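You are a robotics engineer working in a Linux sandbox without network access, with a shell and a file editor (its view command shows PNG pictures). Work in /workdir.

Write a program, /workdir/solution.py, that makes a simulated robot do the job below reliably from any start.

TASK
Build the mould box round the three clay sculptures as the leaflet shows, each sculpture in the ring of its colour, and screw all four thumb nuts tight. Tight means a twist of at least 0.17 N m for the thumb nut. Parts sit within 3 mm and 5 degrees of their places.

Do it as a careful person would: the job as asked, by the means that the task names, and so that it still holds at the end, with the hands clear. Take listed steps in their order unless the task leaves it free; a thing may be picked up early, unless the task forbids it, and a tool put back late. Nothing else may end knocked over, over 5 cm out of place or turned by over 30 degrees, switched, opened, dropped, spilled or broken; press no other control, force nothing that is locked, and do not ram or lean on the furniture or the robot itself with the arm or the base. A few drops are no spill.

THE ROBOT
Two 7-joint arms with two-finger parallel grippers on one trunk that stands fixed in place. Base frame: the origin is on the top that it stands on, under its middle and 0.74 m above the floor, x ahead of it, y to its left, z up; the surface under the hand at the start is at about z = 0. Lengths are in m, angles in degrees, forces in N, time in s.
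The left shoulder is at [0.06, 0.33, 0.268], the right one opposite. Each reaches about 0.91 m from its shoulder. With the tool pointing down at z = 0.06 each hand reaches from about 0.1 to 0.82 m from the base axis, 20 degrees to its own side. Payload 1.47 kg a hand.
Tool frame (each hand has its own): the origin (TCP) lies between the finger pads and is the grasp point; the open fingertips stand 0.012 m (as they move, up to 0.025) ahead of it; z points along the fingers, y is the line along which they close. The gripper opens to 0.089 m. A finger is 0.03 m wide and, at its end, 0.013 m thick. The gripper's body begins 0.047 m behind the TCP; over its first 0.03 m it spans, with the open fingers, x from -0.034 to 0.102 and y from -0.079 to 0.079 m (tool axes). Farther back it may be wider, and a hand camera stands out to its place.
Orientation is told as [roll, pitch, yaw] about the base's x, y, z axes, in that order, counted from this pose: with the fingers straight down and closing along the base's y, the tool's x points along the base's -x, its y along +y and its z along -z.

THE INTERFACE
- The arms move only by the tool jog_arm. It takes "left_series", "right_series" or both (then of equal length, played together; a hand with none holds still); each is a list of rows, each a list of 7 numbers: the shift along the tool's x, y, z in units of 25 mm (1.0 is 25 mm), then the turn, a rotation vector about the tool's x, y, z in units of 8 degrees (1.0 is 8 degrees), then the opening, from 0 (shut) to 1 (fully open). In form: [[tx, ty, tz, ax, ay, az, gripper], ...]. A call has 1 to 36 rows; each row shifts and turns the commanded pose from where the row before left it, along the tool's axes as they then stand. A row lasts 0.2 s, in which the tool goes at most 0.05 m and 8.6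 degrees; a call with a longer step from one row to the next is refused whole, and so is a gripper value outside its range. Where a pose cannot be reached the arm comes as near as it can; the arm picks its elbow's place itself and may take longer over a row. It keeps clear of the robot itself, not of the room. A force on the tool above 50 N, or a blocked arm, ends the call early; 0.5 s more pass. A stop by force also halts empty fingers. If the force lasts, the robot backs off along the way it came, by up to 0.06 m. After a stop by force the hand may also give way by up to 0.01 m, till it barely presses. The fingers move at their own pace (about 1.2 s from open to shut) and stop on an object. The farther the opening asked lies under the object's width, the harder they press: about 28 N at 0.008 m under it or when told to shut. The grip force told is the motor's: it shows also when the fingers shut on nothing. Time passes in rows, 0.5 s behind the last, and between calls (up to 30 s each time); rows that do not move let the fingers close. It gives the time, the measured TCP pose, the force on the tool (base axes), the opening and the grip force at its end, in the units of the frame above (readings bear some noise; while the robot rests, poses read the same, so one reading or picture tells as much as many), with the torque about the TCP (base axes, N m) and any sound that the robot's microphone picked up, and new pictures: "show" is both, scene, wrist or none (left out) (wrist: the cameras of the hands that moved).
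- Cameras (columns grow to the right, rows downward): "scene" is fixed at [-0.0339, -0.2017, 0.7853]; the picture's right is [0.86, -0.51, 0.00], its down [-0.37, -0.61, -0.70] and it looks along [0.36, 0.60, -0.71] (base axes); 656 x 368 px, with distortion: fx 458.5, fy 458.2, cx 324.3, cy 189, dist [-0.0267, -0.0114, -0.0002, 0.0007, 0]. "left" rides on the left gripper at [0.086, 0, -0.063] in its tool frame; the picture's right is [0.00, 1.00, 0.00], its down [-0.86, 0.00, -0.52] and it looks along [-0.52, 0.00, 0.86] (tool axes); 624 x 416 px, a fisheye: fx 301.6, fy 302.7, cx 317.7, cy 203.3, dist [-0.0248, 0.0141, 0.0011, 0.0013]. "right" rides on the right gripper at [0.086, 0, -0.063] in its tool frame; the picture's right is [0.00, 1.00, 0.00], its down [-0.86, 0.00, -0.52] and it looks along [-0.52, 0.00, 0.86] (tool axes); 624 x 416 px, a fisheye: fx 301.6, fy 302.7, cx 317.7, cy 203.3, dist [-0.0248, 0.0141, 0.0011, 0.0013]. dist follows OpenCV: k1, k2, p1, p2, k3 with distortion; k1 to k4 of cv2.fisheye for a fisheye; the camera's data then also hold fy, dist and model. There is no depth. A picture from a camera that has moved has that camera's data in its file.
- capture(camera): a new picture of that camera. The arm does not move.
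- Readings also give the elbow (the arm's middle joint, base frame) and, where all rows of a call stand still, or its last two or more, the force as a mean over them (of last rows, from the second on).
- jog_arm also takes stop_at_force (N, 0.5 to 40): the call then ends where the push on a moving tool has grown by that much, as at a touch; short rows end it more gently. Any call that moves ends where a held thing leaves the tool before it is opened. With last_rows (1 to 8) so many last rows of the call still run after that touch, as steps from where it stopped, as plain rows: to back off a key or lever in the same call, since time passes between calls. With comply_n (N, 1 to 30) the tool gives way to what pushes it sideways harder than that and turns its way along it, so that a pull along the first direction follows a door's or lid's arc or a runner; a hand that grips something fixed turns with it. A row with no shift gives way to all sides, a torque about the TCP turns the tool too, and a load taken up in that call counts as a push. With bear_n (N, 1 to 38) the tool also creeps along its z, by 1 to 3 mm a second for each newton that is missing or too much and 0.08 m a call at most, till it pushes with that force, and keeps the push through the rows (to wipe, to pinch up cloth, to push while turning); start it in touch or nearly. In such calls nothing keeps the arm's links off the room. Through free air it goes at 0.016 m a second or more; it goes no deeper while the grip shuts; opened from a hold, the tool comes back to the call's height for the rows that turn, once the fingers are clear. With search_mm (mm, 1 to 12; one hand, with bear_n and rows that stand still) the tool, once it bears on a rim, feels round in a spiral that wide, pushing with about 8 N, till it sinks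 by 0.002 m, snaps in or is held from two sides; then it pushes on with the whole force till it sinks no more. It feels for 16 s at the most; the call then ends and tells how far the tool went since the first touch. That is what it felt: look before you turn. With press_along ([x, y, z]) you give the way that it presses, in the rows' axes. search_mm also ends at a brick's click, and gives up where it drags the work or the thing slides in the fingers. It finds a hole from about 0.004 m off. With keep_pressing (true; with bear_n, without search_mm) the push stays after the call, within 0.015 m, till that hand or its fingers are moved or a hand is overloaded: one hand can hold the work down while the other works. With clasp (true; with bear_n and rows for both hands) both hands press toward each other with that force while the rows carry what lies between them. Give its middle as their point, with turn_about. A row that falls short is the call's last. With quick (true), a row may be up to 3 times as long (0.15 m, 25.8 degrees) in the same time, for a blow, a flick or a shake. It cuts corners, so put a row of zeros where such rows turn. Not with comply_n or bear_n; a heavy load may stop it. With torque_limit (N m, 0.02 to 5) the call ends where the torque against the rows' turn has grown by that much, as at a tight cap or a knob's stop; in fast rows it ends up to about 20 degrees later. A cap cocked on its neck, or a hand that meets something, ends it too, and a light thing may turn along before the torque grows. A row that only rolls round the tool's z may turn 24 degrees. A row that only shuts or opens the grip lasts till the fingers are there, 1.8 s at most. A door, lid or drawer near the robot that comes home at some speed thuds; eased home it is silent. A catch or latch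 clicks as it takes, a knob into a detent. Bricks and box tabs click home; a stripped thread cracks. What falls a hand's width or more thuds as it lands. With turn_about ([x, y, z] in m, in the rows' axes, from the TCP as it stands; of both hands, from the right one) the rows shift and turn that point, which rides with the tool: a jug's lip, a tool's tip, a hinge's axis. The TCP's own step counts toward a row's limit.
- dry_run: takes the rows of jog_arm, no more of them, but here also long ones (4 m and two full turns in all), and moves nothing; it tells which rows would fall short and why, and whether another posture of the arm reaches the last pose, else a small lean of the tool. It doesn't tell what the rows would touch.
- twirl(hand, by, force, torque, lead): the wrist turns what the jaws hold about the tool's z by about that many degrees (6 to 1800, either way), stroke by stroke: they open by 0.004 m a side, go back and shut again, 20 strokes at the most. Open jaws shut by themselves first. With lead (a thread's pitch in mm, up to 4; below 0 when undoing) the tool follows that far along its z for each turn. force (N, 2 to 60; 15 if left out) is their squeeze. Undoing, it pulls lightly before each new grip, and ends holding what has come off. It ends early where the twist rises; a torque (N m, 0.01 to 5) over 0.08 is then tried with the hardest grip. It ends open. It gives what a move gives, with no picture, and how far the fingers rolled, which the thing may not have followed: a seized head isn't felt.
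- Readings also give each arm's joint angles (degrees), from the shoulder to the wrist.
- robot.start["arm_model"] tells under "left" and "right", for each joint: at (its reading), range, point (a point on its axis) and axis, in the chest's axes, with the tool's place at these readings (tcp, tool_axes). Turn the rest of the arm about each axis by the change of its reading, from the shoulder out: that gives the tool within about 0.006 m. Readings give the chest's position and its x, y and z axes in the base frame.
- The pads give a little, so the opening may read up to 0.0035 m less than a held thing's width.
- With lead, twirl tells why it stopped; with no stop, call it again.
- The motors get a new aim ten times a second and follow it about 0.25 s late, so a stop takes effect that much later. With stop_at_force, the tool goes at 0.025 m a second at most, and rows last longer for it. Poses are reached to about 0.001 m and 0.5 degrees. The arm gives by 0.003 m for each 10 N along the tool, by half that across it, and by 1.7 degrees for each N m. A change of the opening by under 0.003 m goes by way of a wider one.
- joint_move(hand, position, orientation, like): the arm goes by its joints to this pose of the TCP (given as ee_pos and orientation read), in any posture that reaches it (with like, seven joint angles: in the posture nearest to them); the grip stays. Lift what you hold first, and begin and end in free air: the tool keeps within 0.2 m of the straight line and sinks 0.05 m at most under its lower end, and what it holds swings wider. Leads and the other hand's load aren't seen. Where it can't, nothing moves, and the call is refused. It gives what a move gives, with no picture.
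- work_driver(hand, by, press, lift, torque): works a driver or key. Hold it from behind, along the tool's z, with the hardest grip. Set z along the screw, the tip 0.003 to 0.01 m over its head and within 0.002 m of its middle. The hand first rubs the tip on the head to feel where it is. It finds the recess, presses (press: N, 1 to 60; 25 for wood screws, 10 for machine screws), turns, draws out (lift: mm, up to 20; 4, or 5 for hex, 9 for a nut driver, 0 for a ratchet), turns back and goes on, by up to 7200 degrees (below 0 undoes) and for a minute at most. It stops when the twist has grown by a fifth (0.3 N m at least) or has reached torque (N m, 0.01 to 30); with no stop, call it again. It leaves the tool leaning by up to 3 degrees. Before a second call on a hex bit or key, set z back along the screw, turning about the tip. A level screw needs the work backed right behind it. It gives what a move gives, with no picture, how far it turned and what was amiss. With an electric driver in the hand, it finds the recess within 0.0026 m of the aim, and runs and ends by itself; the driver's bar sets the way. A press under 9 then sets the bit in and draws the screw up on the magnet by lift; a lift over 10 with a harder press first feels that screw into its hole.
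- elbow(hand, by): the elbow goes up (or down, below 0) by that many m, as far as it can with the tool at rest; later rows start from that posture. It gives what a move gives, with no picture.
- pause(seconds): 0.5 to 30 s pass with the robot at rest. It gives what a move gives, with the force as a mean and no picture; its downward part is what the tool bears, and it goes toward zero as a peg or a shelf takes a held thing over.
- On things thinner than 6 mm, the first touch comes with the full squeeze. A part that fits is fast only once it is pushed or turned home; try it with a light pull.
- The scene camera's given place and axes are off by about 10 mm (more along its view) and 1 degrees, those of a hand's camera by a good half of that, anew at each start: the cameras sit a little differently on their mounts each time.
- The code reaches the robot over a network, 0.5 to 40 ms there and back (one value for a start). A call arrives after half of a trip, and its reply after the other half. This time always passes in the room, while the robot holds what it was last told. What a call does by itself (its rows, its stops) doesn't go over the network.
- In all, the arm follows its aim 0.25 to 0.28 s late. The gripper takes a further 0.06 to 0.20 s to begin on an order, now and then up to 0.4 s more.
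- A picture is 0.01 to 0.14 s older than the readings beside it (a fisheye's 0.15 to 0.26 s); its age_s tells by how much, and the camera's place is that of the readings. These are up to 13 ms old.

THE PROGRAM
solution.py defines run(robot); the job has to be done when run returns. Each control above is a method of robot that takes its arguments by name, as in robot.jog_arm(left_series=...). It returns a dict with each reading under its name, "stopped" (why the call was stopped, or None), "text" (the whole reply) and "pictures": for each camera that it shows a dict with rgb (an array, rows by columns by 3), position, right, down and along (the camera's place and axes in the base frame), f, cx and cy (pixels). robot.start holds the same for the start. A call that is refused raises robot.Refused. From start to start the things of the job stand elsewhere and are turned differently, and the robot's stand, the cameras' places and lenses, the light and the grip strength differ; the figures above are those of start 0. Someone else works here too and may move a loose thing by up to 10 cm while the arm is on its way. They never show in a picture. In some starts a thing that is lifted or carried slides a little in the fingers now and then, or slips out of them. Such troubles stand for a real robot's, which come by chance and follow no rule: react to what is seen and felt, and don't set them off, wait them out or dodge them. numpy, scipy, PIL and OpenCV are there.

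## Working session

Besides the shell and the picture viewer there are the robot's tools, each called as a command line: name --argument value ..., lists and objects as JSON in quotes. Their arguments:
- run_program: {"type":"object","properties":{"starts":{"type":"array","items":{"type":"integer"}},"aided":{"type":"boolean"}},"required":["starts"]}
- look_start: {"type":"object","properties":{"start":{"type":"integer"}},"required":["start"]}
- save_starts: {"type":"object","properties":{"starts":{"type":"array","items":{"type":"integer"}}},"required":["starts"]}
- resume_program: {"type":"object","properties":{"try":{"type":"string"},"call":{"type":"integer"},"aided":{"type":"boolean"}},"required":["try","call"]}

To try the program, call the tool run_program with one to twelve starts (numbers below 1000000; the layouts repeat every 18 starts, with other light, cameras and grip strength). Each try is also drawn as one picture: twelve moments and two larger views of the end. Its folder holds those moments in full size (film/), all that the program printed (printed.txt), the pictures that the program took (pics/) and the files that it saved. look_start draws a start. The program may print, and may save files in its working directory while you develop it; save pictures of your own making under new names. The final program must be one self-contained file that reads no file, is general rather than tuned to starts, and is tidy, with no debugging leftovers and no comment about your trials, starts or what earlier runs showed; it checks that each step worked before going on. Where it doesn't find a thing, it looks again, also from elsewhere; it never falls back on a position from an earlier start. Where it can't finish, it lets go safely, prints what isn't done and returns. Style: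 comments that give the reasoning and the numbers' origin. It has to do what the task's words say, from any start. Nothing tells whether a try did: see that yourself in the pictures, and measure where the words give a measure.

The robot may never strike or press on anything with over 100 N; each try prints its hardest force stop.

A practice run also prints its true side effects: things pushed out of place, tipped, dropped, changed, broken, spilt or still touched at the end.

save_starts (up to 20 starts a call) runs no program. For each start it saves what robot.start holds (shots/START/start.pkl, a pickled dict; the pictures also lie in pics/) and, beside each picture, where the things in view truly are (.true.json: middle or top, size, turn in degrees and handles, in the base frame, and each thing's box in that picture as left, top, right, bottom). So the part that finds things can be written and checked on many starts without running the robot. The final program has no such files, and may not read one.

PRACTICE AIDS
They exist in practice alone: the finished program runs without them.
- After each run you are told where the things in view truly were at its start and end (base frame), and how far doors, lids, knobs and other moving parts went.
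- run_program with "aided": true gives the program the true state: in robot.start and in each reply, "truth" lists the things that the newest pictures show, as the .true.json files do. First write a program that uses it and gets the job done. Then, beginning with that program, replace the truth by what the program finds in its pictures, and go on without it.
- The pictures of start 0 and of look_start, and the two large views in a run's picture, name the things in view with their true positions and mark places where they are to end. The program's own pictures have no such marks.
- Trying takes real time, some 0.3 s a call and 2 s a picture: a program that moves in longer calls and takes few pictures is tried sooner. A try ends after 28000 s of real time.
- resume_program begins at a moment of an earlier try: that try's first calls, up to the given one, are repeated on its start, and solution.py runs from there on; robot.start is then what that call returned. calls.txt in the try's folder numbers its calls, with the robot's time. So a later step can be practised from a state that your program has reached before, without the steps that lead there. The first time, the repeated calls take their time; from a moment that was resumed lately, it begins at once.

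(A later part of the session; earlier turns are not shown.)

```bash
cd /workdir; cat dev/src/a_geom.py dev/src/b_kit.py
```

```text
import collections
import functools
import heapq
import itertools

import cv2
import numpy as np
from scipy.spatial.transform import Rotation

X, Y, Z = np.eye(3)


# ---------------------------------------------------------------- geometry

def turn(vector):
    """Rotation matrix of a rotation vector in degrees."""
    return cv2.Rodrigues(np.radians(np.asarray(vector, float)))[0]


def turn_vector(matrix):
    return Rotation.from_matrix(matrix).as_rotvec(degrees=True)


def pose(place=(0, 0, 0), yaw=0.0, axes=None):
    """4 x 4 pose from a place and either a yaw or a rotation matrix."""
    T = np.eye(4)
    T[:3, :3] = turn(yaw * Z) if axes is None else axes
    T[:3, 3] = place
    return T


def inverse(T):
    return pose(-T[:3, :3].T @ T[:3, 3], axes=T[:3, :3].T)


def apply(T, points):
    return np.asarray(points, float) @ T[:3, :3].T + T[:3, 3]


def shifted(T, by):
    return pose(T[:3, 3] + by, axes=T[:3, :3])


def yaw_of(T):
    return np.degrees(np.arctan2(T[1, 0], T[0, 0]))


def wrap(angle, period=360):
    return (angle + period / 2) % period - period / 2


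def norm(v):
    return np.linalg.norm(v, axis=-1)


def unit(v):
    return v / (norm(v)[..., None] + 1e-12)


def angle_between(a, b):
    return np.degrees(np.arccos(np.clip(unit(a) @ unit(b), -1, 1)))


def circle(radius, z, n=24, at=(0, 0)):
    a = np.linspace(0, 2 * np.pi, n, endpoint=False)
    return np.c_[at[0] + radius * np.cos(a), at[1] + radius * np.sin(a), np.full(n, z)]


def lathe(profile, n=24):
    """Points of a round body from its (radius, height) pairs."""
    return np.vstack([circle(r, z, n) for r, z in profile])


def corners(box):
    """The eight corners of a box given as (low corner, high corner)."""
    return np.array([[box[i][0], box[j][1], box[k][2]]
                     for i in (0, 1) for j in (0, 1) for k in (0, 1)], float)


def along_loop(loop, spacing):
    """Evenly spaced points on a closed polygon, with its direction at each."""
    sides = np.roll(loop, -1, axis=0) - loop
    ends = np.cumsum(norm(sides))
    n = int(np.clip(ends[-1] / spacing, 24, 240))
    s = (np.arange(n) + 0.5) * ends[-1] / n
    i = np.searchsorted(ends, s)
    way = unit(sides[i])
    return loop[i] + way * (s - ends[i] + norm(sides[i]))[:, None], way


def silhouette(points, eye, spacing):
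    """Outline of the convex body round `points` as seen from `eye`: points on
    it, and at each the outward direction square to the line of sight."""
    ahead = unit(points.mean(0) - eye)
    side = unit(np.cross(ahead, [0.31, 0.87, 0.38]))
    rays = points - eye
    flat = np.c_[rays @ side, rays @ np.cross(ahead, side)] / (rays @ ahead)[:, None]
    hull = cv2.convexHull(np.float32(flat * 1000), returnPoints=False).ravel()
    on, way = along_loop(points[hull], spacing)
    out = unit(np.cross(way, on - eye))
    return on, out * np.sign(np.sum(out * (on - points.mean(0))))


def crosses(box, start, ends, margin=0.0):
    """Which of the segments from `start` to `ends` pass through the box."""
    way = ends - start
    way = np.where(np.abs(way) < 1e-9, 1e-9, way)
    a = (np.array(box[0]) - margin - start) / way
    b = (np.array(box[1]) + margin - start) / way
    enter, leave = np.minimum(a, b).max(-1), np.maximum(a, b).min(-1)
    return (enter < leave) & (enter < 1) & (leave > 0)


def box_surface(box, spacing=2.5):
    low, high = np.array(box, float)
    lines = [np.linspace(a, b, int((b - a) / spacing) + 2) for a, b in zip(low, high)]
    grid = np.stack(np.meshgrid(*lines), -1).reshape(-1, 3)
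    return grid[((grid == low) | (grid == high)).any(1)]


def lathe_surface(profile, spacing=2.5):
    """Points all over a round body, with its two ends closed."""
    line = np.array([(0, profile[0][1]), *profile, (0, profile[-1][1])], float)
    fine = [a + (b - a) * t for a, b in zip(line, line[1:])
            for t in np.linspace(0, 1, int(norm(b - a) / spacing) + 2)]
    return np.vstack([circle(r, z, int(2 * np.pi * r / spacing) + 4) for r, z in fine])


# ---------------------------------------------------------------- the gripper

FULL_OPENING = 89.0
DOWN = np.diag([-1.0, 1.0, -1.0])      # tool axes at orientation zero
CAMERA_PLACE = np.array([86.0, 0, -63])
CAMERA_AXIS = unit(np.array([-0.52, 0, 0.86]))
# Boxes in the tool frame, measured from the side with the other hand's camera.
HAND_BODY = [((-27, -52, -150), (27, 52, -45)),         # motor housing
             ((-9, -85, -90), (9, 85, -44)),            # knuckles
             ((-58, -18, -120), (-27, 18, -75))]        # box on its back
HAND_CAMERA = ((27, -16, -125), (108, 16, -58))


def fingertip(opening):
    """How far the fingertips stand ahead of the TCP. They swing on 55 mm links,
    from 12 mm when open to 24.3 mm when shut."""
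    return np.sqrt(55 ** 2 - (opening / 2 - 9) ** 2) - 30


def finger_boxes(opening, width=None):
    """Fingers and their links; with `width`, all they sweep in closing on it."""
    width = opening if width is None else width
    tip, boxes = fingertip(width), []
    for x, outer, z0, z1 in ((15.5, 14, tip - 50, tip), (14, 33, tip - 78, tip - 46)):
        boxes.append(((-x, width / 2, z0), (x, opening / 2 + outer, z1)))
        boxes.append(((-x, -opening / 2 - outer, z0), (x, -width / 2, z1)))
    return boxes


@functools.lru_cache(maxsize=None)
def finger_points(opening, width):
    return np.vstack([box_surface(box, 5) for box in finger_boxes(opening, width)])


HAND_POINTS = np.vstack([box_surface(box, 11) for box in HAND_BODY + [HAND_CAMERA]]
                        + [lathe_surface([(48, -290), (48, -150)], 16)])


# ---------------------------------------------------------------- the kit
# Sizes are the kit's own, measured with the calibrated hand camera. Each part's
# origin is the middle of its underside.

PLATE_TOP = 14.0
ROD_TOP = 114.0
ROD_RADIUS = 2.5
RODS = [(78, 52), (-78, 52), (-78, -52), (78, -52)]
POST_TOP = PLATE_TOP + 80
FRAME_TOP = POST_TOP + 8
PEG_HEIGHT = 10.0
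# Ring colour: its middle (where the peg is) and its radius.
RINGS = {"red": ((-38, 2), 23.35), "orange": ((16, -20), 15.33), "brown": ((42, 22), 15.33)}
RING_HEIGHT = 14.7

# `tool` is the hand's pose in the part's frame, `opening` the gap it comes with.
Grasp = collections.namedtuple("Grasp", "tool width opening cost")


def pinches(middles, axes, width, reaches, play, cost=0.0):
    """Grasps that close along `axes` on a part `width` thick at `middles`, from
    every side, with the fingertips going `reaches` past that point. The first
    reach is the firmest; `play` is the gap left beside each finger."""
    grasps = []
    for middle, y, (rank, reach), angle in itertools.product(
            middles, axes, enumerate(reaches), np.arange(0, 360, 7.5)):
        z = turn(angle * y) @ (X if abs(y[2]) > 0.5 else -Z)
        tool = pose(middle + (reach - fingertip(width)) * z, axes=np.c_[np.cross(y, z), y, z])
        grasps.append(Grasp(tool, width, min(width + 2 * play, FULL_OPENING), cost + rank))
    return grasps


def round_pinches(height, width, reaches, play=8):
    return pinches([(0, 0, height)], circle(1, 0, 24), width, reaches, play)


class Kind:
    """A sort of part. `body` is the convex hull of what shows in its colour,
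    `surface` all of it; `period` is the turn after which its outline repeats
    (0 if it is round)."""

    def __init__(self, name, colour, body, surface, grasps, period=0):
        self.name, self.colour, self.body, self.surface = name, colour, body, surface
        self.grasps, self.period = grasps, period
        self.box = (surface.min(0), surface.max(0))
        self.size = norm(self.box[1] - self.box[0])
        self.middle = (body.min(0) + body.max(0)) / 2
        self.blocks = [self.box]

    def outline(self, eye, spacing):
        return silhouette(self.body, eye, spacing)

    def features(self, eye, spacing):
        """What a picture from `eye` should show, as (cue, points, outward)."""
        return [(self.colour, *self.outline(eye, spacing))]


def round_kind(name, colour, profile, grasps, below=(), above=()):
    """`profile` is the coloured part; `below` and `above` are of other colours."""
    return Kind(name, colour, lathe(profile), lathe_surface([*below, *profile, *above]), grasps)


def block_kind(name, colour, size, grasps, period):
    box = ((-size[0] / 2, -size[1] / 2, 0), (size[0] / 2, size[1] / 2, size[2]))
    return Kind(name, colour, corners(box), box_surface(box), grasps, period)


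def wall_kind(name, colour, length):
    """Walls are pinched by their faces; one that lies flat, across its edges."""
    end = length / 2 - 14
    grasps = pinches([(0, 0, 70)], [Y, -Y], 5, [12], 8)
    grasps += pinches([(x, 0, z) for x in (-24, 24) for z in (70, 10)] + [(0, 0, 10)], [Y, -Y], 5, [12], 8, 3)
    grasps += pinches([(x, 0, z) for x in (-end, end) for z in (66, 14)], [Y, -Y], 5, [10], 8, 6)
    grasps += pinches([(x, 0, 40) for x in (-end, 0, end)], [Z, -Z], 80, [1, -4, -8], 8, 8)
    return block_kind(name, colour, (length, 5, 80), grasps, 180)


class FrameKind(Kind):
    """The clamp frame also shows the edges of its window and holes."""

    WINDOW = np.array([(-66, -40), (-66, 14), (-40, 14), (-40, 40),
                       (66, 40), (66, -14), (38, -14), (38, -40)], float)
    FUNNEL_HOLE, PIN_HOLE = (52, -26), (-52, 26)

    def __init__(self):
        bars = [((-90, -64, 0), (90, -40, 8)), ((-90, 40, 0), (90, 64, 8)),
                ((-90, -40, 0), (-66, 40, 8)), ((66, -40, 0), (90, 40, 8)),
                ((-66, 14, 0), (-40, 40, 8)), ((38, -40, 0), (66, -14, 8))]
        grasps = pinches([(0, 52, 4), (0, -52, 4)], [Y, -Y], 24, [6, 2], 9)
        super().__init__("clamp frame", "pink", corners(((-90, -64, 0), (90, 64, 8))),
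                         np.vstack([box_surface(bar) for bar in bars]), grasps, 180)
        self.blocks = bars
        self.middle = np.array([0.0, 52, 8])

    def outline(self, eye, spacing):
        rim, rim_out = silhouette(self.body, eye, spacing)
        on, way = along_loop(np.c_[self.WINDOW, np.zeros(8)], spacing)
        out = np.cross(way, Z)
        # A window side that faces the eye ends at its lower edge, others at the upper.
        on[:, 2] = np.where(np.sum(out * (eye - on), axis=1) > 0, 0, 8)
        return np.vstack([rim, on]), np.vstack([rim_out, out])


class BaseKind(Kind):
    """The base shows its plate's upper edge, the rods and the rings."""

    def __init__(self):
        plate = ((-103, -77, 0), (103, 77, PLATE_TOP))
        rods = [((x - 2.5, y - 2.5, PLATE_TOP), (x + 2.5, y + 2.5, ROD_TOP)) for x, y in RODS]
        pegs = [((x - 3, y - 3, PLATE_TOP), (x + 3, y + 3, PLATE_TOP + PEG_HEIGHT)) for (x, y), _ in RINGS.values()]
        super().__init__("base", "steel", corners(plate),
                         np.vstack([box_surface(box) for box in [plate] + rods + pegs]), [], 180)
        self.blocks = rods
        self.middle = np.array([0.0, 0, PLATE_TOP])

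    def outline(self, eye, spacing):
        top = np.array([(-103, -77), (103, -77), (103, 77), (-103, 77)], float)
        on, way = along_loop(np.c_[top, np.full(4, PLATE_TOP)], spacing)
        return on, np.cross(way, Z)

    def rings(self):
        points = [circle(r, RING_HEIGHT, 32, at) for at, r in RINGS.values()]
        return np.vstack(points), np.tile(circle(1, 0, 32), (3, 1))

    def features(self, eye, spacing):
        rods = np.array([(x, y, z) for x, y in RODS for z in np.arange(26, ROD_TOP - 3, 4)])
        return [("step", *self.outline(eye, spacing)), ("ring", *self.rings()),
                ("rod", rods, unit(np.cross(Z, rods - eye)))]


BASE = BaseKind()
FRAME = FrameKind()
ACORN = round_kind("acorn", "tan", [(7, 0), (12, 4), (13.5, 12), (11.5, 22), (7, 31), (1, 36)],
                   round_pinches(12, 27, [9, 6, 3]))
PUMPKIN = round_kind("pumpkin", "orange", [(8, 0), (14, 5), (16.5, 13), (14, 21), (8, 26)],
                     round_pinches(13, 33, [9, 6, 3]), above=[(2.5, 26), (2.5, 33)])
COTTAGE = round_kind("cottage", "red", [(23, 30), (25, 33), (24, 39), (20, 46), (13, 52), (5, 55)],
                     round_pinches(33, 51, [13, 8]), below=[(20, 0)])
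POST = block_kind("corner post", "dark", (22, 22, 80),
                  pinches([(0, 0, 64)], [X, Y, -X, -Y], 22, [14, 8, 3], 7)
                  + pinches([(0, 0, z) for z in (48, 32, 16)], [X, Y, -X, -Y], 22, [8, 3], 7, 4), 90)
SHORT_WALL = wall_kind("short wall", "amber", 91)
LONG_WALL = wall_kind("long wall", "blue", 143)
NUT = round_kind("thumb nut", "yellow", [(12, 0), (12, 14)], round_pinches(9, 24.5, [7, 4, 1], 7))
FUNNEL = round_kind("funnel", "yellow", [(7, 18), (17, 38), (20, 50), (20, 54)],
                    round_pinches(52, 40, [13, 8]), below=[(5.5, 0), (5.5, 18)])
PIN = round_kind("depth pin", "green", [(8, 18), (8, 36), (6, 38)],
                 round_pinches(29, 16, [8, 4, 1]), below=[(3, 0), (3, 18)])
```

```bash
cd /workdir; cat dev/src/c_view.py
```

```text
# ---------------------------------------------------------------- pictures

def ramp(value, low, high):
    return np.clip((value - low) / (high - low), 0, 1)


# How much a pixel is of each colour, from a = log(R/G), b = log(B/G) and
# v = log(R), all relative to the table top. The limits lie midway between each
# part and what it may be seen against (table 0, 0; wood 0.16, -0.25).
COLOURS = {
    "steel": lambda a, b, v: ramp(b - a, 0.035, 0.085) * ramp(b - a, 0.3, 0.2) * ramp(v, -1.1, -0.8),
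    "pink": lambda a, b, v: ramp(a, 0.2, 0.42) * ramp(b, 0.1, 0.24),
    "red": lambda a, b, v: ramp(a, 0.3, 0.6) * ramp(b, -0.4, -0.2) * ramp(b, 0.25, 0.1),
    "orange": lambda a, b, v: ramp(a, 0.3, 0.46) * ramp(b, -0.2, -0.4),
    "tan": lambda a, b, v: (ramp(a, 0.1, 0.2) * ramp(a, 0.46, 0.36)
                            * ramp(b, -0.22, -0.38) * ramp(b, -0.95, -0.7)),
    "amber": lambda a, b, v: ramp(a, 0.19, 0.32) * ramp(b, 0.1, 0.0) * ramp(b + a, -0.5, -0.25),
    "blue": lambda a, b, v: ramp(b - a, 0.2, 0.5) * ramp(b, 0.08, 0.18) * ramp(a, 0.0, -0.1),
    "green": lambda a, b, v: ramp(a, -0.2, -0.5) * ramp(b, -0.1, -0.3),
    "yellow": lambda a, b, v: ramp(b, -0.5, -0.85) * ramp(a + 0.1 * b, 0.42, 0.3) * ramp(a, -0.1, 0.05),
    "dark": lambda a, b, v: ramp(v, -0.6, -1.0) * ramp(b - a, -0.3, -0.12) * ramp(b - a, 0.5, 0.3),
}


class View:
    """One picture of a hand camera, with the hand as it stood."""

    def __init__(self, picture, mount, tool, opening):
        self.rgb = picture["rgb"].astype(np.float32)
        u, _, vt = np.linalg.svd(np.array([picture[k] for k in ("right", "down", "along")]).T)
        self.given = pose(np.array(picture["position"]) * 1000, axes=u @ vt)
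        self.focal = np.array([picture["f"], picture["fy"]])
        self.centre = np.array([picture["cx"], picture["cy"]])
        self.lens = np.array(picture["dist"])
        self.tool, self.opening = tool, opening
        self.remount(mount)
        self.balanced = None
        self.maps = {}

    def remount(self, mount):
        """Applies the correction for how the camera really sits on the hand."""
        self.camera = self.given @ mount
        self.eye = self.camera[:3, 3]

    def project(self, points):
        q = (points - self.eye) @ self.camera[:3, :3]
        r = np.hypot(q[..., 0], q[..., 1]) + 1e-9
        t = np.arctan2(r, q[..., 2])
        t2, k = t * t, self.lens
        bent = t * (1 + t2 * (k[0] + t2 * (k[1] + t2 * (k[2] + t2 * k[3]))))
        return q[..., :2] * (bent / r)[..., None] * self.focal + self.centre

    def pixel_size(self, point):
        return norm(point - self.eye) / self.focal[0]

    @staticmethod
    def sample(image, uv):
        """Image values at any array of pixel places; 0 outside the picture."""
        flat = uv.reshape(-1, 2).astype(np.float32)
        padded = np.zeros((len(flat) // 1024 + 1, 1024, 2), np.float32)
        padded.reshape(-1, 2)[:len(flat)] = flat
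        values = cv2.remap(image, padded, None, cv2.INTER_LINEAR)
        return values.reshape(-1, *image.shape[2:])[:len(flat)].reshape(uv.shape[:-1] + image.shape[2:])

    def in_picture(self, uv):
        height, width = self.rgb.shape[:2]
        # The fisheye's black corners begin 330 px from the middle.
        return ((uv > 4) & (uv < (width - 5, height - 5))).all(-1) & (norm(uv - self.centre) < 315)

    def clear(self, points, blocks=()):
        """Which points are in the picture, not in line with the hand's own
        fingers, and not behind any of the (pose, box) blocks."""
        free = self.in_picture(self.project(points))
        to_tool = inverse(self.tool)
        eye, ends = apply(to_tool, self.eye), apply(to_tool, points)
        for box in HAND_BODY + finger_boxes(self.opening):
            free &= ~crosses(box, eye, eye + 500 * unit(ends - eye), 1.0)
        for where, box in blocks:
            back = inverse(where)
            free &= ~crosses(box, apply(back, self.eye), apply(back, points), 1.0)
        return free

    def chroma(self):
        """a, b and v of COLOURS. The table's colour is the commonest pale one
        where the table must be; it lies near (0.02, -0.1) in every light."""
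        if self.balanced is None:
            logs = np.log(cv2.GaussianBlur(self.rgb, (0, 0), 0.6) + 1)
            spots = np.mgrid[0:520:8, -700:800:8, 0:1].reshape(3, -1).T.astype(float)
            seen = self.sample(logs, self.project(spots[self.clear(spots)]))
            tint = seen[:, ::2] - seen[:, 1:2]
            pale = (norm(tint - (0.02, -0.1)) < 0.17) & (seen[:, 1] > np.log(70))
            white, level = np.array([0.02, -0.1]), np.log(140)
            if pale.sum() > 30:
                tint, levels = tint[pale], seen[pale, 1]
                trial = tint[::len(tint) // 200 + 1]
                white = trial[(norm(trial[:, None] - tint) < 0.025).sum(1).argmax()]
                near = norm(tint - white) < 0.03
                white, level = tint[near].mean(0), np.median(levels[near])
            red, green, blue = np.moveaxis(logs, -1, 0)
            self.balanced = (red - green - white[0], blue - green - white[1], red - level - white[0])
        return self.balanced

    def colour(self, name):
        if name not in self.maps:
            self.maps[name] = COLOURS[name](*self.chroma()).astype(np.float32)
        return self.maps[name]

    def measure(self, cue, points, outward, reach):
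        """Looks up to `reach` px to both sides of each point for its cue.
        Returns where it is, the direction looked along, and whether found."""
        uv = self.project(points)
        across = self.project(points + 0.2 * outward) - uv
        across = unit(across) if cue != "step" and cue != "ring" else self.square_to(points, outward, uv)
        s = np.arange(-reach - 8, reach + 8.01, 0.5)
        line = uv[:, None] + s[:, None] * across[:, None]
        rgb = self.sample(self.rgb, line)
        rows, near = np.arange(len(uv)), np.abs(s) <= reach
        slope = np.gradient(rgb, axis=1)
        if cue == "ring":
            # A thin line that is darker than the steel in blue.
            blue = rgb[..., 2]
            beside = np.minimum(np.roll(blue, 7, 1), np.roll(blue, -7, 1))
            fine = 1 - blue / (beside + 1)
            score, least = fine, 0.1
        elif cue == "rod":
            # Two steps one rod's width apart, of whatever shade.
            half = (ROD_RADIUS / self.pixel_size(points) * 2)[:, None]
            index = np.arange(len(s), dtype=np.float32)
            steps = norm(slope).astype(np.float32)
            sides = [self.sample(steps, np.stack(np.broadcast_arrays(index + h, rows[:, None]), -1))
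                     for h in (-half, half)]
            score = fine = np.sqrt(sides[0] * sides[1])
            least = 2.0
        elif cue == "step":
            score = fine = norm(slope)
            least = 2.0
        else:
            share = self.sample(self.colour(cue), line)
            score = sum(np.roll(share, k, 1) - np.roll(share, -k, 1) for k in range(2, 6)) / 4
            least = 0.35
        best = np.argmax(np.where(near, score * (1 - 0.3 * np.abs(s) / reach), -9), axis=1)
        if cue in COLOURS:
            # The colour's limit is biased by blur; the steepest change is not.
            change = unit(rgb[rows, best + 5] - rgb[rows, best - 5])
            fine = np.sum(slope * change[:, None], axis=-1)
        fine = np.where(np.abs(s - s[best, None]) <= 2, fine, 0)
        weight = np.maximum(fine - 0.55 * fine.max(1, keepdims=True), 0) + 1e-9 * (s == s[best, None])
        offset = (weight * s).sum(1) / weight.sum(1)
        return uv + offset[:, None] * across, across, score[rows, best] > least

    def square_to(self, points, outward, uv):
        """Picture direction square to a level edge, pointing outward."""
        along = unit(self.project(points + 0.2 * np.cross(Z, outward)) - uv)
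        return np.c_[-along[:, 1], along[:, 0]]


# ---------------------------------------------------------------- finding things

# Spreads (mm along, degrees about the base's axes) that a fit may use.
ON_TABLE = (20, 20, 0, 0, 0, 20)
ANY_HEIGHT = (20, 20, 20, 0, 0, 20)


def nudged(T, change, axes, pivot):
    """T shifted by change[:3] and turned by change[3:] about `pivot`, both in `axes`."""
    spin = turn(axes @ change[3:])
    return pose(pivot + axes @ change[:3] + spin @ (T[:3, 3] - pivot), axes=spin @ T[:3, :3])


def sightings(view, features, T, blocks, reach):
    """Measures the visible features of a thing at T: their own points, where
    they are seen, across which direction, and whether they were found."""
    own, seen, across, found = [np.zeros((0, 3))], [np.zeros((0, 2))], [np.zeros((0, 2))], [np.zeros(0, bool)]
    eye = apply(inverse(T), view.eye)
    for cue, points, outward in features(eye, 3 * view.pixel_size(T[:3, 3])):
        visible = view.clear(apply(T, points), blocks)
        if visible.any():
            result = view.measure(cue, apply(T, points[visible]), outward[visible] @ T[:3, :3].T, reach)
            for store, part in zip((own, seen, across, found), (points[visible], *result)):
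                store.append(part)
    return [np.concatenate(store) for store in (own, seen, across, found)]


def robust_solve(misses, spread, scale, rounds=4):
    """Gauss-Newton from zero with Cauchy weights and a Gaussian prior."""
    spread = np.array(spread, float)
    free = np.flatnonzero(spread)
    x = np.zeros(len(spread))
    for _ in range(rounds):
        r = misses(x)
        J = np.array([(misses(x + 0.01 * np.eye(len(x))[i]) - r) / 0.01 for i in free]).T
        w = 1 / (1 + (r / scale) ** 2)
        prior = 1 / spread[free] ** 2
        x[free] -= np.linalg.solve(J.T @ (J * w[:, None]) + np.diag(prior), J.T @ (w * r) + prior * x[free])
    return x


def fit(view, features, T, spread=ON_TABLE, blocks=(), reaches=(6, 3, 2), axes=np.eye(3), pivot=None):
    """Moves the pose T until the features lie on what the picture shows.
    Returns the pose and the share of the visible points that then agree."""
    pivot = T[:3, 3] if pivot is None else pivot
    first, support = T, 0.0
    for reach in reaches:
        own, seen, across, found = sightings(view, features, T, blocks, reach)
        if found.sum() < 12:
            return T, 0.0

        def misses(change):
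            uv = view.project(apply(nudged(first, change, axes, pivot), own[found]))
            return np.sum((uv - seen[found]) * across[found], axis=1)

        change = robust_solve(misses, spread, reach / 4, rounds=5)
        T = nudged(first, change, axes, pivot)
        support = np.sum(np.abs(misses(change)) < 1.2) / len(own)
    return T, support


def search(view, kind, near, radius, z, yaws=None, rest=np.eye(4), most=6):
    """Poses within `radius` of `near` where the kind's outline has its colour
    inside and another outside, best first. `rest` is how it lies at height z."""
    colour = view.colour(kind.colour)
    size = norm(kind.box[1] - kind.box[0])
    if yaws is None:
        yaws = np.arange(0, kind.period or 1, min(15, 700 / size))
    step = max(2.0, size / 50)
    line = np.arange(-radius, radius + 1, step)
    grid = np.stack(np.meshgrid(line, line, [0.0]), -1).reshape(-1, 3)
    grid = grid[norm(grid) <= radius] + (near[0], near[1], z)
    results = []
    for yaw in yaws:
        turned = pose(yaw=yaw) @ rest
        places = grid[view.sample(colour, view.project(grid + apply(turned, kind.middle))) > 0.3]
        # The outline hardly changes within a tile of 40 mm.
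        tiles, member = np.unique(np.floor(places / 40), axis=0, return_inverse=True)
        for i in range(len(tiles)):
            group = places[member.ravel() == i]
            T = shifted(turned, group.mean(0))
            on, out = kind.outline(apply(inverse(T), view.eye), size / 14)
            gap = max(0.7 * step, 1.5 * view.pixel_size(T[:3, 3]))
            inner, outer = (view.sample(colour, view.project(group[:, None] + apply(turned, on + g * out)))
                            for g in (-gap, 1.5 * gap))
            scores = np.mean(inner * (1 - 0.8 * outer), axis=1)
            results += [(scores[j], group[j], turned) for j in np.argsort(-scores)[:12]]
    chosen = []
    for score, place, turned in sorted(results, key=lambda r: -r[0]):
        if score < 0.4 or len(chosen) == most:
            break
        if all(norm(place + turned[:3, 3] - T[:3, 3]) > 15 for T in chosen):
            chosen.append(shifted(turned, place))
    return chosen
```

```bash
cd /workdir; cat dev/src/d_hand.py dev/src/e_plan.py
```

```text
# ---------------------------------------------------------------- moving a hand

ROW_SHIFT, ROW_TURN = 45.0, 8.3      # just under what one row may do
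MOST_ROWS = 36
# From the arm's model: the wrist joint lies this far behind the TCP and toward
# the arm. It can be 110 to 650 mm from the shoulder.
WRIST_BEHIND, WRIST_ASIDE = 247.0, 76.0
COLUMN_RADIUS = 72.0
COLUMN_BERTH = 215.0                 # column, camera and 35 mm to spare


class Setback(Exception):
    """A step did not work; the message says what was seen or felt."""


def hand_pose(place, yaw, lean=(0, 0, 0)):
    """Tool pose with the fingers down, then leant by a rotation vector."""
    return pose(place, axes=turn(lean) @ turn(yaw * Z) @ DOWN)


def yaw_and_lean(T):
    """The reverse of hand_pose."""
    axis = np.cross(-Z, T[:3, 2])
    lean = unit(axis) * angle_between(-Z, T[:3, 2])
    return yaw_of(turn(-lean) @ T[:3, :3] @ DOWN), lean


def straight(start, end, step=ROW_SHIFT):
    """Poses, one per row, on the straight way from start to end."""
    shift, spin = end[:3, 3] - start[:3, 3], turn_vector(end[:3, :3] @ start[:3, :3].T)
    n = int(np.ceil(max(norm(shift) / step, norm(spin) / ROW_TURN, 1)))
    return [pose(start[:3, 3] + shift * i / n, axes=turn(spin * i / n) @ start[:3, :3])
            for i in range(1, n + 1)]


class Hand:
    """One arm. Rows are steps from the commanded pose, so `aim` keeps track of it."""

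    def __init__(self, robot, side, readings):
        self.robot, self.side, self.readings = robot, side, readings
        chest = np.array(readings["chest position"])
        self.shoulder = 1000 * (chest + readings["arm_model"][side]["point"][0])
        self.aim, self.asked = self.pose, self.opening
        self.mount = np.eye(4)

    def read(self, name):
        return np.array(self.readings[f"{self.side}_{name}"], float)

    @property
    def pose(self):
        axes = Rotation.from_euler("xyz", self.read("orientation"), degrees=True).as_matrix()
        return pose(1000 * self.read("ee_pos"), axes=axes @ DOWN)

    @property
    def opening(self):
        return 1000 * float(self.read("gripper_width"))

    @property
    def force(self):
        return self.read("mean force" if f"{self.side}_mean force" in self.readings else "ft_force")

    def note(self, reply):
        """Keeps a reply's readings, which are those of both hands."""
        for side in ("left", "right"):
            self.readings.pop(f"{side}_mean force", None)
        self.readings.update(reply)
        return reply

    def rows(self, path, start):
        rows = []
        for T in path:
            step, start = inverse(start) @ T, T
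            rows.append([*(step[:3, 3] / 25).tolist(), *(turn_vector(step[:3, :3]) / 8).tolist(),
                         float(np.clip(self.asked / FULL_OPENING, 0, 1))])
        return rows

    def follow(self, path, still=0, **options):
        """Runs through the poses, then rests for `still` rows. Returns why it
        was stopped, or None."""
        path = path + [path[-1]] * still
        for i in range(0, len(path), MOST_ROWS):
            part = path[i:i + MOST_ROWS]
            series = {f"{self.side}_series": self.rows(part, self.aim)}
            reply = self.note(self.robot.jog_arm(**series, **options))
            stopped = reply["stopped"] or ("out of reach" if "out of reach" in reply["text"] else None)
            self.aim = self.pose if stopped or "bear_n" in options else part[-1]
            if stopped:
                return stopped
        return None

    def move(self, T, step=ROW_SHIFT, still=0, **options):
        return self.follow(straight(self.aim, T, step), still, **options)

    def go(self, path, still=0):
        """A move through free air, which nothing should stop."""
        stopped = self.follow(path, still)
        if stopped:
            raise Setback(stopped)

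    def can_follow(self, path):
        reply = self.robot.dry_run(**{f"{self.side}_series": self.rows(path, self.aim)})
        return "fall short" not in reply["text"]

    def polar(self, T):
        """Radius, azimuth, height and wrist turn about this arm's shoulder, and
        the lean. The wrist's stop is at turn 0, with the camera toward the
        shoulder, so the turn is counted from -360 to 0."""
        x, y = T[:2, 3] - self.shoulder[:2]
        azimuth = np.degrees(np.arctan2(y, x))
        yaw, lean = yaw_and_lean(T)
        return np.array([np.hypot(x, y), azimuth, T[2, 3], (yaw - azimuth) % 360 - 360,
                         *(turn(-azimuth * Z) @ lean)])

    def from_polar(self, p):
        swing = turn(p[1] * Z)
        return hand_pose(self.shoulder * (1, 1, 0) + swing @ (p[0], 0, p[2]), p[1] + p[3], swing @ p[4:])

    def arc(self, start, end, coarse=1):
        """Poses that swing round the shoulder, never cross the wrist's stop,
        and bow out from the arm's own column."""
        a, b = self.polar(start), self.polar(end)
        change = b - a
        bow = min(max(COLUMN_BERTH - min(a[0], b[0]), 0), abs(change[1]) + abs(change[3]))
        shares = np.linspace(0, 1, 41)
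        fine = a + shares[:, None] * change
        fine[:, 0] += np.clip(COLUMN_BERTH - fine[:, 0], 0, bow * np.minimum(1, 5 * np.minimum(shares, 1 - shares)))
        poses = [self.from_polar(p) for p in fine]
        rows = np.cumsum([0] + [max(norm(Q[:3, 3] - P[:3, 3]) / ROW_SHIFT, 1e-6,
                                    norm(turn_vector(Q[:3, :3] @ P[:3, :3].T)) / ROW_TURN)
                                for P, Q in zip(poses, poses[1:])])
        marks = np.linspace(0, rows[-1], int(np.ceil(rows[-1] / coarse)) + 1)[1:]
        return [self.from_polar(np.array([np.interp(m, rows, column) for column in fine.T])) for m in marks]

    def way(self, start, end, floor, load=np.zeros((0, 3)), coarse=1):
        """Straight up till hand and load clear the height `floor`, round the
        shoulder, and straight down to `end`."""
        points = np.vstack([HAND_POINTS, finger_points(0, 0), load])
        hang = max(-(points @ T[2, :3]).min() for T in [start] + self.arc(start, end, 2))
        first, last = (shifted(T, max(floor + hang - T[2, 3], 0) * Z) for T in (start, end))
        rise, sink = (straight(P, Q, ROW_SHIFT * coarse) if abs(P[2, 3] - Q[2, 3]) > 1 else []
                      for P, Q in ((start, first), (last, end)))
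        return rise + self.arc(first, last, coarse) + sink

    def strain(self, tools):
        """How awkward each of an array of tool poses is; infinite if hopeless."""
        place, z = tools[..., :3, 3], tools[..., :3, 2]
        inward = unit((self.shoulder - place) * (1, 1, 0))
        wrist = place - WRIST_BEHIND * z + WRIST_ASIDE * unit(inward - z * np.sum(inward * z, -1)[..., None])
        span = norm(wrist - self.shoulder)
        lean = np.degrees(np.arccos(np.clip(-z[..., 2], -1, 1)))
        roll = np.degrees(np.arcsin(np.abs(tools[..., 2, 1]).clip(0, 1)))
        sideways = np.cross(Z, inward)
        twist = np.abs(np.degrees(np.arctan2(np.sum(tools[..., :3, 1] * inward, -1),
                                             np.sum(tools[..., :3, 1] * sideways, -1))))
        cost = (lean / 6 + roll / 3 + twist / 90 + np.maximum(twist - 125, 0) / 8
                + np.maximum(160 - span, 0) / 6 + np.maximum(span - 590, 0) / 8)
        return np.where((lean < 62) & (roll < 30) & (twist < 165) & (span > 112) & (span < 640), cost, np.inf)

    def settle(self, T, point=(0, 0, 0), within=0.5, tries=3):
        """Joint friction leaves the tool up to 1 mm off its aim; this trims
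        that away for a point given in the tool frame."""
        for _ in range(tries):
            miss = apply(T, point) - apply(self.pose, point)
            if norm(miss[:2]) < within and abs(miss[2]) < 1.5:
                break
            self.go(straight(self.aim, shifted(self.aim, 0.8 * miss)), still=1)
        # Whatever the trim was, this is now the command that gives T.
        self.aim = T

    def set_grip(self, opening):
        self.asked = opening
        return self.follow([self.aim])

    def look(self):
        picture = self.robot.capture(camera=self.side)["pictures"][self.side]
        return View(picture, self.mount, self.pose, self.opening)


# ---------------------------------------------------------------- planning a grasp

class Room:
    """How high things stand on the table, as a map seen from above. The hand
    comes and goes vertically, so being above the map is being clear."""

    CELL, ORIGIN, SHAPE = 2.0, np.array([-250.0, -650]), (520, 860)
    MARGINS = (2, 6, 12, 22)
    FINGER_COSTS = (np.inf, 4, 1, 0, 0)      # by the number of margins kept
    BODY_COSTS = (np.inf, np.inf, 7, 2.5, 0)
    CLUTTER = 80.0                           # things that are not ours may stand this high

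    def __init__(self, points):
        heights = np.zeros(self.SHAPE, np.float32)
        np.maximum.at(heights, self.cells(points), points[:, 2])
        self.grown = []
        for margin in self.MARGINS:
            size = 2 * int(margin / self.CELL) + 1
            disc = cv2.getStructuringElement(cv2.MORPH_ELLIPSE, (size, size))
            self.grown.append(cv2.dilate(heights, disc) + margin / 4)
        self.known = {}

    def cells(self, points):
        index = np.round((points[:, :2] - self.ORIGIN) / self.CELL).astype(int)
        return tuple(np.clip(index, 0, np.array(self.SHAPE) - 1).T)

    def margins_kept(self, points):
        cells = self.cells(points)
        return sum(bool((points[:, 2] >= heights[cells]).all()) for heights in self.grown)

    def tightness(self, tool, grasp):
        """The cost of having the hand at this pose; infinite if it would touch."""
        key = (np.round(tool, 2) + 0.0).tobytes(), grasp.width, grasp.opening
            fingers = apply(tool, finger_points(grasp.opening, grasp.width))
            body = apply(tool, HAND_POINTS) - 6 * Z
            self.known[key] = (self.FINGER_COSTS[self.margins_kept(fingers)]
                               + self.BODY_COSTS[self.margins_kept(body)]
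                               + max(self.CLUTTER - body[:, 2].min(), 0) / 12)


def transfers(hand, room, kind, start, targets):
    """Yields (cost, grasp, index of the target) for taking a part from `start`
    to one of the `targets` in one grasp, the easiest first."""
    tools = np.array([grasp.tool for grasp in kind.grasps])
    picks = start @ tools
    usable = np.flatnonzero(np.isfinite(hand.strain(picks)))
    grasps, picks = [kind.grasps[i] for i in usable], picks[usable]
    places = np.array(targets)[:, None] @ tools[usable]
    turning = 1 - np.sum(places[..., :3, 0] * picks[..., :3, 0], -1)
    costs = hand.strain(picks) + hand.strain(places) + turning / 3 + [grasp.cost for grasp in grasps]
    # Clearance is the dear part, so it is only worked out as far as needed.
    waiting = []
    for t, g in zip(*np.unravel_index(np.argsort(costs, axis=None), costs.shape)):
        while waiting and waiting[0][0] <= costs[t, g]:
            cost, best_g, best_t = heapq.heappop(waiting)
            yield cost, grasps[best_g], best_t
        if np.isinf(costs[t, g]):
            return
        cost = costs[t, g] + room.tightness(picks[g], grasps[g])
        if np.isfinite(cost):
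            cost += room.tightness(places[t, g], grasps[g])
        if np.isfinite(cost):
            heapq.heappush(waiting, (cost, g, t))
```

```bash
cd /workdir; cat dev/devlib.py dev/e4.py dev/vt.py dev/t1.py dev/t2.py dev/mont.py; tail -30 runs/010_start4/calls.txt; tail -c 2000 solution.py | head -5
```

```text
import pickle as _pk, time as _time
np.set_printoptions(suppress=True, precision=2, linewidth=220)
_log = open('log.txt', 'w')
def log(*a): print(*a, file=_log, flush=True)
class Spy:
    """dev only: logs every call"""
    def __init__(s, robot, n=0): s.r = robot; s.start = robot.start; s.Refused = robot.Refused; s.n = n; s.truth = None
    def __getattr__(s, name):
        f = getattr(s.r, name)
        def call(**k):
            r = f(**k); s.n += 1
            if r.get('truth') is not None: s.truth = r['truth']
            side = k.get('hand') or ('left' if 'left_series' in k else 'right' if 'right_series' in k else None)
            o = ' '.join((f'{a[0].upper()}{len(b)}' if a.endswith('series') else f'{a[:6]}={b}') for a, b in k.items())
            if name == 'capture': log(f'  #{s.n} capture {k["camera"]}')
            elif name == 'dry_run': log(f'  #{s.n} dry {o}', r['text'][:300].replace('\n', ' | '))
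            else:
                side = side or s.side
                s.side = side
                g = lambda key: np.array(r[side + '_' + key])
                log(f'  #{s.n} {r["clock"]:.0f}s {name[:5]} {o} p{(g("ee_pos")*1000).round(1)} o{g("orientation")} F{np.array(r.get(side+"_mean force", g("ft_force"))).round(1)} T{g("wrist_torque")} w{g("gripper_width")*1000:.1f} g{g("gripper_force")}',
                    ('STOP ' + r['stopped'].split('; the comm')[0].replace('the force on the tool changed by as much as was asked','force')) if r['stopped'] else '',
                    {a: b for a, b in r.items() if a not in ('stopped', 'text', 'clock', 'pictures', 'truth', 'chest position', 'chest axes') and a.split('_', 1)[-1] not in ('ee_pos', 'orientation', 'ft_force', 'wrist_torque', 'gripper_width', 'gripper_force', 'joint angles', 'elbow', 'mean force') and 'joints allow' not in a and not a.startswith('stopped in')} or '')
            return r
        return call
def snap(hand, name):
    r = hand.robot.capture(camera=hand.side)
    _pk.dump(dict(pic=r['pictures'][hand.side], truth=r.get('truth'), p=hand.pose[:3, 3] / 1000, R=hand.pose[:3, :3], w=hand.opening / 1000), open(name + '.pkl', 'wb'))
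    return r.get('truth')
def tr(truth, name, k=0):
    t = [t for t in truth if t['name'] == name][k]
    return np.array([*t['centre'][:2], t['foot_top_z'][0]]) * 1000, t['yaw']
def show_truth(truth, *names):
    for t in truth or []:
        if not names or t['name'] in names: log('    truth', t['name'], t['centre'], t['yaw'], t['tilt'], t['foot_top_z'])
NAMES={'mould box base':BASE,'clay cottage':COTTAGE,'clay pumpkin':PUMPKIN,'clay acorn':ACORN,'corner post':POST,'short wall':SHORT_WALL,'long wall':LONG_WALL,'clamp frame':FRAME,'pouring funnel':FUNNEL,'depth pin':PIN,'thumb nut':NUT}
def run(robot):
    robot = Spy(robot); rd = dict(robot.start)
    L, R = Hand(robot, 'left', rd), Hand(robot, 'right', rd)
    th = []
    for t in robot.start['truth']:
        T = pose(np.r_[t['centre'][:2], t['foot_top_z'][0]] * 1000, t['yaw'])
        for k in range(4 if t['name'] == 'thumb nut' else 1): th.append([NAMES[t['name']], T @ pose((57 * k, 0, 0))])
    B = th[0][1]
    fixed = np.vstack([lathe_surface([(72, 339), (72, 340)], 3) + (x, y, 0) for x, y in ((60, 330), (60, -330), (0, 0))])
    SHOW = np.array([330, 130, 260.])
    def cam(target, d, az, el):
        along = turn(az * Z) @ (np.cos(np.radians(el)), 0, -np.sin(np.radians(el)))
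        T = hand_pose((0, 0, 0), az, turn(az * Z) @ (0, -(90 - el - 31.2), 0))
        T[:3, 3] = target - d * along - T[:3, :3] @ CAMERA_PLACE
        return T
    R.go(R.way(R.aim, hand_pose((330, -300, 300), -100), 200))
    view = cam(SHOW + (0, 0, -15), 185, 90, 8)
    log('view', view, R.polar(view), R.can_follow(R.way(R.aim, view, 150, coarse=3)))
    R.go(R.way(R.aim, view, 150), still=2)
    spin = lambda T: [T @ pose(yaw=a) for a in range(0, 360, 15)]
    jobs = [(ACORN, spin(B @ pose((42, 22, 14)))), (PUMPKIN, spin(B @ pose((16, -20, 14)))), (COTTAGE, spin(B @ pose((-38, 2, 14)))), (NUT, None), (FUNNEL, None), (PIN, None), (POST, None), (SHORT_WALL, None)]
    for kind, targets in jobs:
        i = [i for i, t in enumerate(th) if t[0] is kind][0]; T = th[i][1]; targets = targets or [T]
        room = Room(np.vstack([fixed] + [apply(t[1], t[0].surface) for j, t in enumerate(th) if j != i]))
        for n, (cost, g, k) in enumerate(transfers(L, room, kind, T, targets)):
            G, P = T @ g.tool, targets[k] @ g.tool
            load = apply(inverse(g.tool), kind.surface[::7])
            ok = L.can_follow(L.way(L.aim, G, 130, coarse=4) + L.way(G, P, 130, load, coarse=4))
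            log('PLAN', kind.name, cost, L.polar(G), L.polar(P), ok)
            if ok or n > 8: break
        if not ok: continue
        try:
            L.asked = g.opening
            L.go(L.way(L.aim, shifted(G, 60 * Z), 130), still=3); snap(L, kind.name + 'pre')
            L.go(straight(L.aim, shifted(G, 30 * Z)))
            L.move(G, step=5, stop_at_force=6, still=1); L.settle(G)
            L.set_grip(0); held = inverse(L.pose) @ T
            L.go(straight(L.aim, shifted(G, 20 * Z), 7))
            S = pose(SHOW - kind.middle * Z - 15 * Z, 0)
            S = min((S @ pose(yaw=a) @ inverse(held) for a in range(0, 360, 5)), key=lambda A: abs(wrap(yaw_and_lean(A)[0] + 90)))
            L.go(L.way(L.aim, S, 130, load), still=4)
            r = robot.capture(camera='right'); _pk.dump(dict(pic=r['pictures']['right'], truth=r['truth'], p=R.pose[:3, 3] / 1000, R=R.pose[:3, :3], w=R.opening / 1000, part=L.pose @ held), open(kind.name + 'side.pkl', 'wb'))
            L.go(straight(L.aim, shifted(S, 75 * Z)), still=4)
            r = robot.capture(camera='right'); _pk.dump(dict(pic=r['pictures']['right'], truth=r['truth'], p=R.pose[:3, 3] / 1000, R=R.pose[:3, :3], w=R.opening / 1000, part=L.pose @ held), open(kind.name + 'under.pkl', 'wb'))
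            P = targets[k] @ inverse(held)
            L.go(L.way(L.aim, shifted(P, 30 * Z), 130, load), still=3); snap(L, kind.name + 'held')
            L.go(straight(L.aim, shifted(P, 14 * Z), 8), still=1); L.settle(shifted(P, 14 * Z), held[:3, 3])
            for j in range(3):
                L.move(shifted(L.aim, (P[2, 3] - 3 - L.aim[2, 3]) * Z), step=4, stop_at_force=6, still=2)
                if L.pose[2, 3] - P[2, 3] < 1.5: break
                L.follow([L.aim], still=2, bear_n=6, search_mm=4, press_along=(-L.aim[2, :3]).tolist())
            log('DEPTH', kind.name, L.pose[:3, 3] - P[:3, 3], j)
            L.set_grip(g.opening); L.go(straight(L.aim, shifted(L.aim, 80 * Z)), still=3)
            t = snap(L, kind.name + 'done'); show_truth(t, [n for n in NAMES if NAMES[n] is kind][0]); log('want', targets[k][:3, 3])
            th[i][1] = targets[k]
        except Setback as e:
            log('SETBACK', e); L.set_grip(70); L.move(shifted(L.aim, 60 * Z))
import pickle,json,glob,time
for f in ['a_geom','b_kit','c_view','d_hand','e_plan']: exec(open(f'/workdir/dev/src/{f}.py').read())
from mont import mont
np.set_printoptions(suppress=True,precision=2,linewidth=200)
def mk(cal): return pose(cal[:3],axes=turn(cal[3:6]))
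def V(f,mount=np.eye(4)):
    d=pickle.load(open(f,'rb')); v=View(d['pic'],mount,pose(d['p']*1000,axes=d['R']),d['w']*1000); v.truth=d.get('truth'); return v
def draw(v,items,scale=2,crop=None):
    im=cv2.resize(np.clip(255*(v.rgb[...,::-1]/255)**0.75,0,255).astype(np.uint8),None,fx=scale,fy=scale,interpolation=cv2.INTER_CUBIC)
    for feats,T,*bl in items:
        own,seen,across,found=sightings(v,feats,T,bl[0] if bl else (),2.5)
        uv=v.project(apply(T,own)); r=abs(((uv-seen)*across).sum(1))
        for p,f,rr in zip(uv,found,r):
            cv2.circle(im,tuple(((p+.5)*scale-.5).round().astype(int)),1,(0,255,0) if f and rr<1.2 else (0,200,255) if f else (0,0,255),-1)
    if crop is not None:
        c=((v.project(np.array(crop[0],float))+.5)*scale).astype(int); h=crop[1]*scale; im=np.pad(im,((h,h),(h,h),(0,0)))[max(c[1],0):max(c[1],0)+2*h,max(c[0],0):max(c[0],0)+2*h]
    return np.ascontiguousarray(im[::-1,::-1])
from vt import *
M=mk(pickle.load(open('cal2.pkl','rb'))[0]); d='../runs/008_start1/'
ims=[]
K=[(COTTAGE,0),(PUMPKIN,0),(ACORN,0),(POST,8),(NUT,8),(FUNNEL,12),(PIN,12),(FRAME,14),(LONG_WALL,5),(SHORT_WALL,5),(BASE,0)]
for n in ['scA','rodB','nutA','wA','wC','pegA']:
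    v=V(d+n+'.pkl',M); items=[]; t=time.time()
    for k,z in K:
        for T in search(v,k,v.eye,260,z):
            T,s=fit(v,k.features,T); 
            if s>0.3: print(n,k.name,T[:3,3],round(yaw_of(T),1),round(s,2)); items.append((k.features,T))
    print(time.time()-t); ims.append(draw(v,items,1.5))
mont(ims,2,'../v/a.png')
from vt import *
NAMES={'mould box base':BASE,'clay cottage':COTTAGE,'clay pumpkin':PUMPKIN,'clay acorn':ACORN,'corner post':POST,'short wall':SHORT_WALL,'long wall':LONG_WALL,'clamp frame':FRAME,'pouring funnel':FUNNEL,'depth pin':PIN,'thumb nut':NUT}
def world(s):
    th=[]
    for t in json.load(open(f'/workdir/shots/{s}/pics/000_scene.true.json'))['things']:
        T=pose(np.r_[t['centre'][:2],t['foot_top_z'][0]]*1000,t['yaw'])
        for k in range(4 if t['name']=='thumb nut' else 1): th.append([NAMES[t['name']],T@pose((57*k,0,0))])
    return th
if __name__=='__main__':
  for s in range(18):
    rd=pickle.load(open(f'/workdir/shots/{s}/start.pkl','rb')); H=Hand(None,'left',rd); th=world(s); B=th[0][1]
    fixed=np.vstack([lathe_surface([(72,0),(72,340)],3)[::1]+(x,y,0) for x,y in ((60,330),(60,-330),(0,0))]); fixed=fixed[fixed[:,2]>339]
    spin=lambda at:[B@pose(at,a) for a in range(0,360,15)]
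    jobs=[(ACORN,spin((42,22,14))),(PUMPKIN,spin((16,-20,14))),(COTTAGE,spin((-38,2,14)))]+[(POST,[B@pose((*r,14),a)]) for r,a in zip(RODS,(180,-90,0,90))]
    jobs+=[(SHORT_WALL,[B@pose((x,0,14),a) for a in (90,-90)]) for x in (-78,78)]+[(LONG_WALL,[B@pose((0,y,14),a) for a in (0,180)]) for y in (52,-52)]+[(FRAME,[B@pose((0,0,94))])]+[(NUT,spin((*r,102))) for r in RODS]+[(FUNNEL,spin((52,-26,82))),(PIN,spin((-52,26,82)))]
    done=[]; out=[]; t0=time.time()
    for kind,targets in jobs:
        i=[i for i,t in enumerate(th) if t[0] is kind and i not in done][0]
        room=Room(np.vstack([fixed]+[apply(t[1],t[0].surface) for j,t in enumerate(th) if j!=i]))
        p=next(transfers(H,room,kind,th[i][1],targets),None); done.append(i)
        if p is None: out.append(kind.name[:4]+':NONE'); th[i][1]=targets[0]; continue
        l=angle_between(-Z,(th[i][1]@p[1].tool)[:3,2]); th[i][1]=targets[p[2]]
        if p[0]>4 or l>1: out.append(f'{kind.name[:8]}:{p[0]:.0f}/{l:.0f}')
    print(s,f'{time.time()-t0:.1f}s',*out)
import cv2, numpy as np, sys
def mont(files, cols, out, scale=1.0, labels=None):
    ims=[cv2.imread(f) if isinstance(f,str) else f for f in files]
    h=max(i.shape[0] for i in ims); w=max(i.shape[1] for i in ims)
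    rows=(len(ims)+cols-1)//cols
    M=np.zeros((rows*h,cols*w,3),np.uint8)
    for k,i in enumerate(ims):
        i=i.copy()
        if labels: cv2.putText(i,str(labels[k]),(5,20),0,0.6,(0,255,255),2)
        M[k//cols*h:k//cols*h+i.shape[0],k%cols*w:k%cols*w+i.shape[1]]=i
    if scale!=1: M=cv2.resize(M,None,fx=scale,fy=scale,interpolation=cv2.INTER_AREA if scale<1 else cv2.INTER_CUBIC)
    cv2.imwrite(out,M)
279 1110.9 s jog_arm
280 1110.9 s capture
281 1113.7 s jog_arm
282 1114.6 s jog_arm
283 1116.4 s jog_arm
284 1118.4 s jog_arm
285 1121.7 s jog_arm
286 1121.7 s capture
287 1123.1 s jog_arm
288 1124.3 s jog_arm
289 1127.8 s jog_arm
290 1128.9 s jog_arm
291 1130.2 s jog_arm
292 1131.4 s jog_arm
293 1131.4 s capture
294 1134.2 s jog_arm
295 1134.2 s capture
296 1136.9 s jog_arm
297 1137.9 s jog_arm
298 1138.8 s jog_arm
299 1139.9 s jog_arm
300 1142.0 s jog_arm
301 1145.8 s jog_arm
302 1145.8 s capture
303 1147.1 s jog_arm
304 1148.1 s jog_arm
305 1150.5 s jog_arm
306 1151.6 s jog_arm
307 1153.0 s jog_arm
308 1153.0 s capture
or t in truth if t['name'] == name][k]
    return np.array([*t['centre'][:2], t['foot_top_z'][0]]) * 1000, t['yaw']
def show_truth(truth, *names):
    for t in truth or []:
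        if not names or t['name'] in names: log('    truth', t['name'], t['centre'], t['yaw'], t['tilt'], t['foot_top_z'])
```

resume_program --try "010_start4" --call 219 --aided true

```text
start 4: the program ran to its end; ended at 606 s after 76 calls; force stops 0; side effects: none; picture: runs/012_start4/film.png
truly, at the start (base frame, m): mould box base middle [0.318, 0.447, 0.057], turned -93.0 degrees; clay cottage middle [0.17, 0.371, 0.028], turned -121.0 degrees; clay pumpkin middle [0.222, 0.196, 0.017], turned -121.0 degrees; clay acorn middle [0.137, 0.194, 0.019], turned -51.0 degrees; corner post middle [0.416, 0.277, 0.048], turned -88.0 degrees; corner post middle [0.418, 0.225, 0.048], turned -88.0 degrees; corner post middle [0.42, 0.173, 0.048], turned -88.0 degrees; corner post middle [0.422, 0.121, 0.048], turned -88.0 degrees; short wall middle [0.158, 0.68, 0.045], turned -100.0 degrees; short wall middle [0.199, 0.672, 0.045], turned -100.0 degrees; long wall middle [0.24, 0.665, 0.045], turned -100.0 degrees; long wall middle [0.282, 0.658, 0.045], turned -100.0 degrees; clamp frame middle [0.431, 0.701, 0.018], turned -83.0 degrees; pouring funnel middle [0.288, 0.229, 0.039], turned -88.0 degrees; depth pin middle [0.291, 0.149, 0.031], turned -88.0 degrees; thumb nut middle [0.353, 0.28, 0.015], turned -88.0 degrees
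truly, at the end (base frame, m): mould box base middle [0.315, 0.445, 0.057], turned -94.0 degrees; clay cottage middle [0.17, 0.371, 0.028], turned -121.0 degrees; clay pumpkin middle [0.294, 0.43, 0.031], turned -47.0 degrees; clay acorn middle [0.137, 0.194, 0.019], turned -51.0 degrees; corner post middle [0.202, 0.53, 0.011], turned -88.0 degrees; corner post middle [0.419, 0.216, 0.048], turned -87.0 degrees; corner post middle [0.421, 0.164, 0.048], turned -87.0 degrees; corner post middle [0.424, 0.112, 0.048], turned -87.0 degrees; short wall middle [0.152, 0.682, 0.045], turned -104.0 degrees; short wall middle [0.191, 0.671, 0.045], turned -104.0 degrees; long wall middle [0.35, 0.427, 0.054], turned -101.0 degrees; long wall middle [0.253, 0.435, 0.053], turned -97.0 degrees; clamp frame middle [0.431, 0.701, 0.018], turned -83.0 degrees; pouring funnel middle [0.288, 0.218, 0.039], turned -87.0 degrees; depth pin middle [0.293, 0.138, 0.031], turned -87.0 degrees; thumb nut middle [0.352, 0.248, 0.015], turned -66.0 degrees
```

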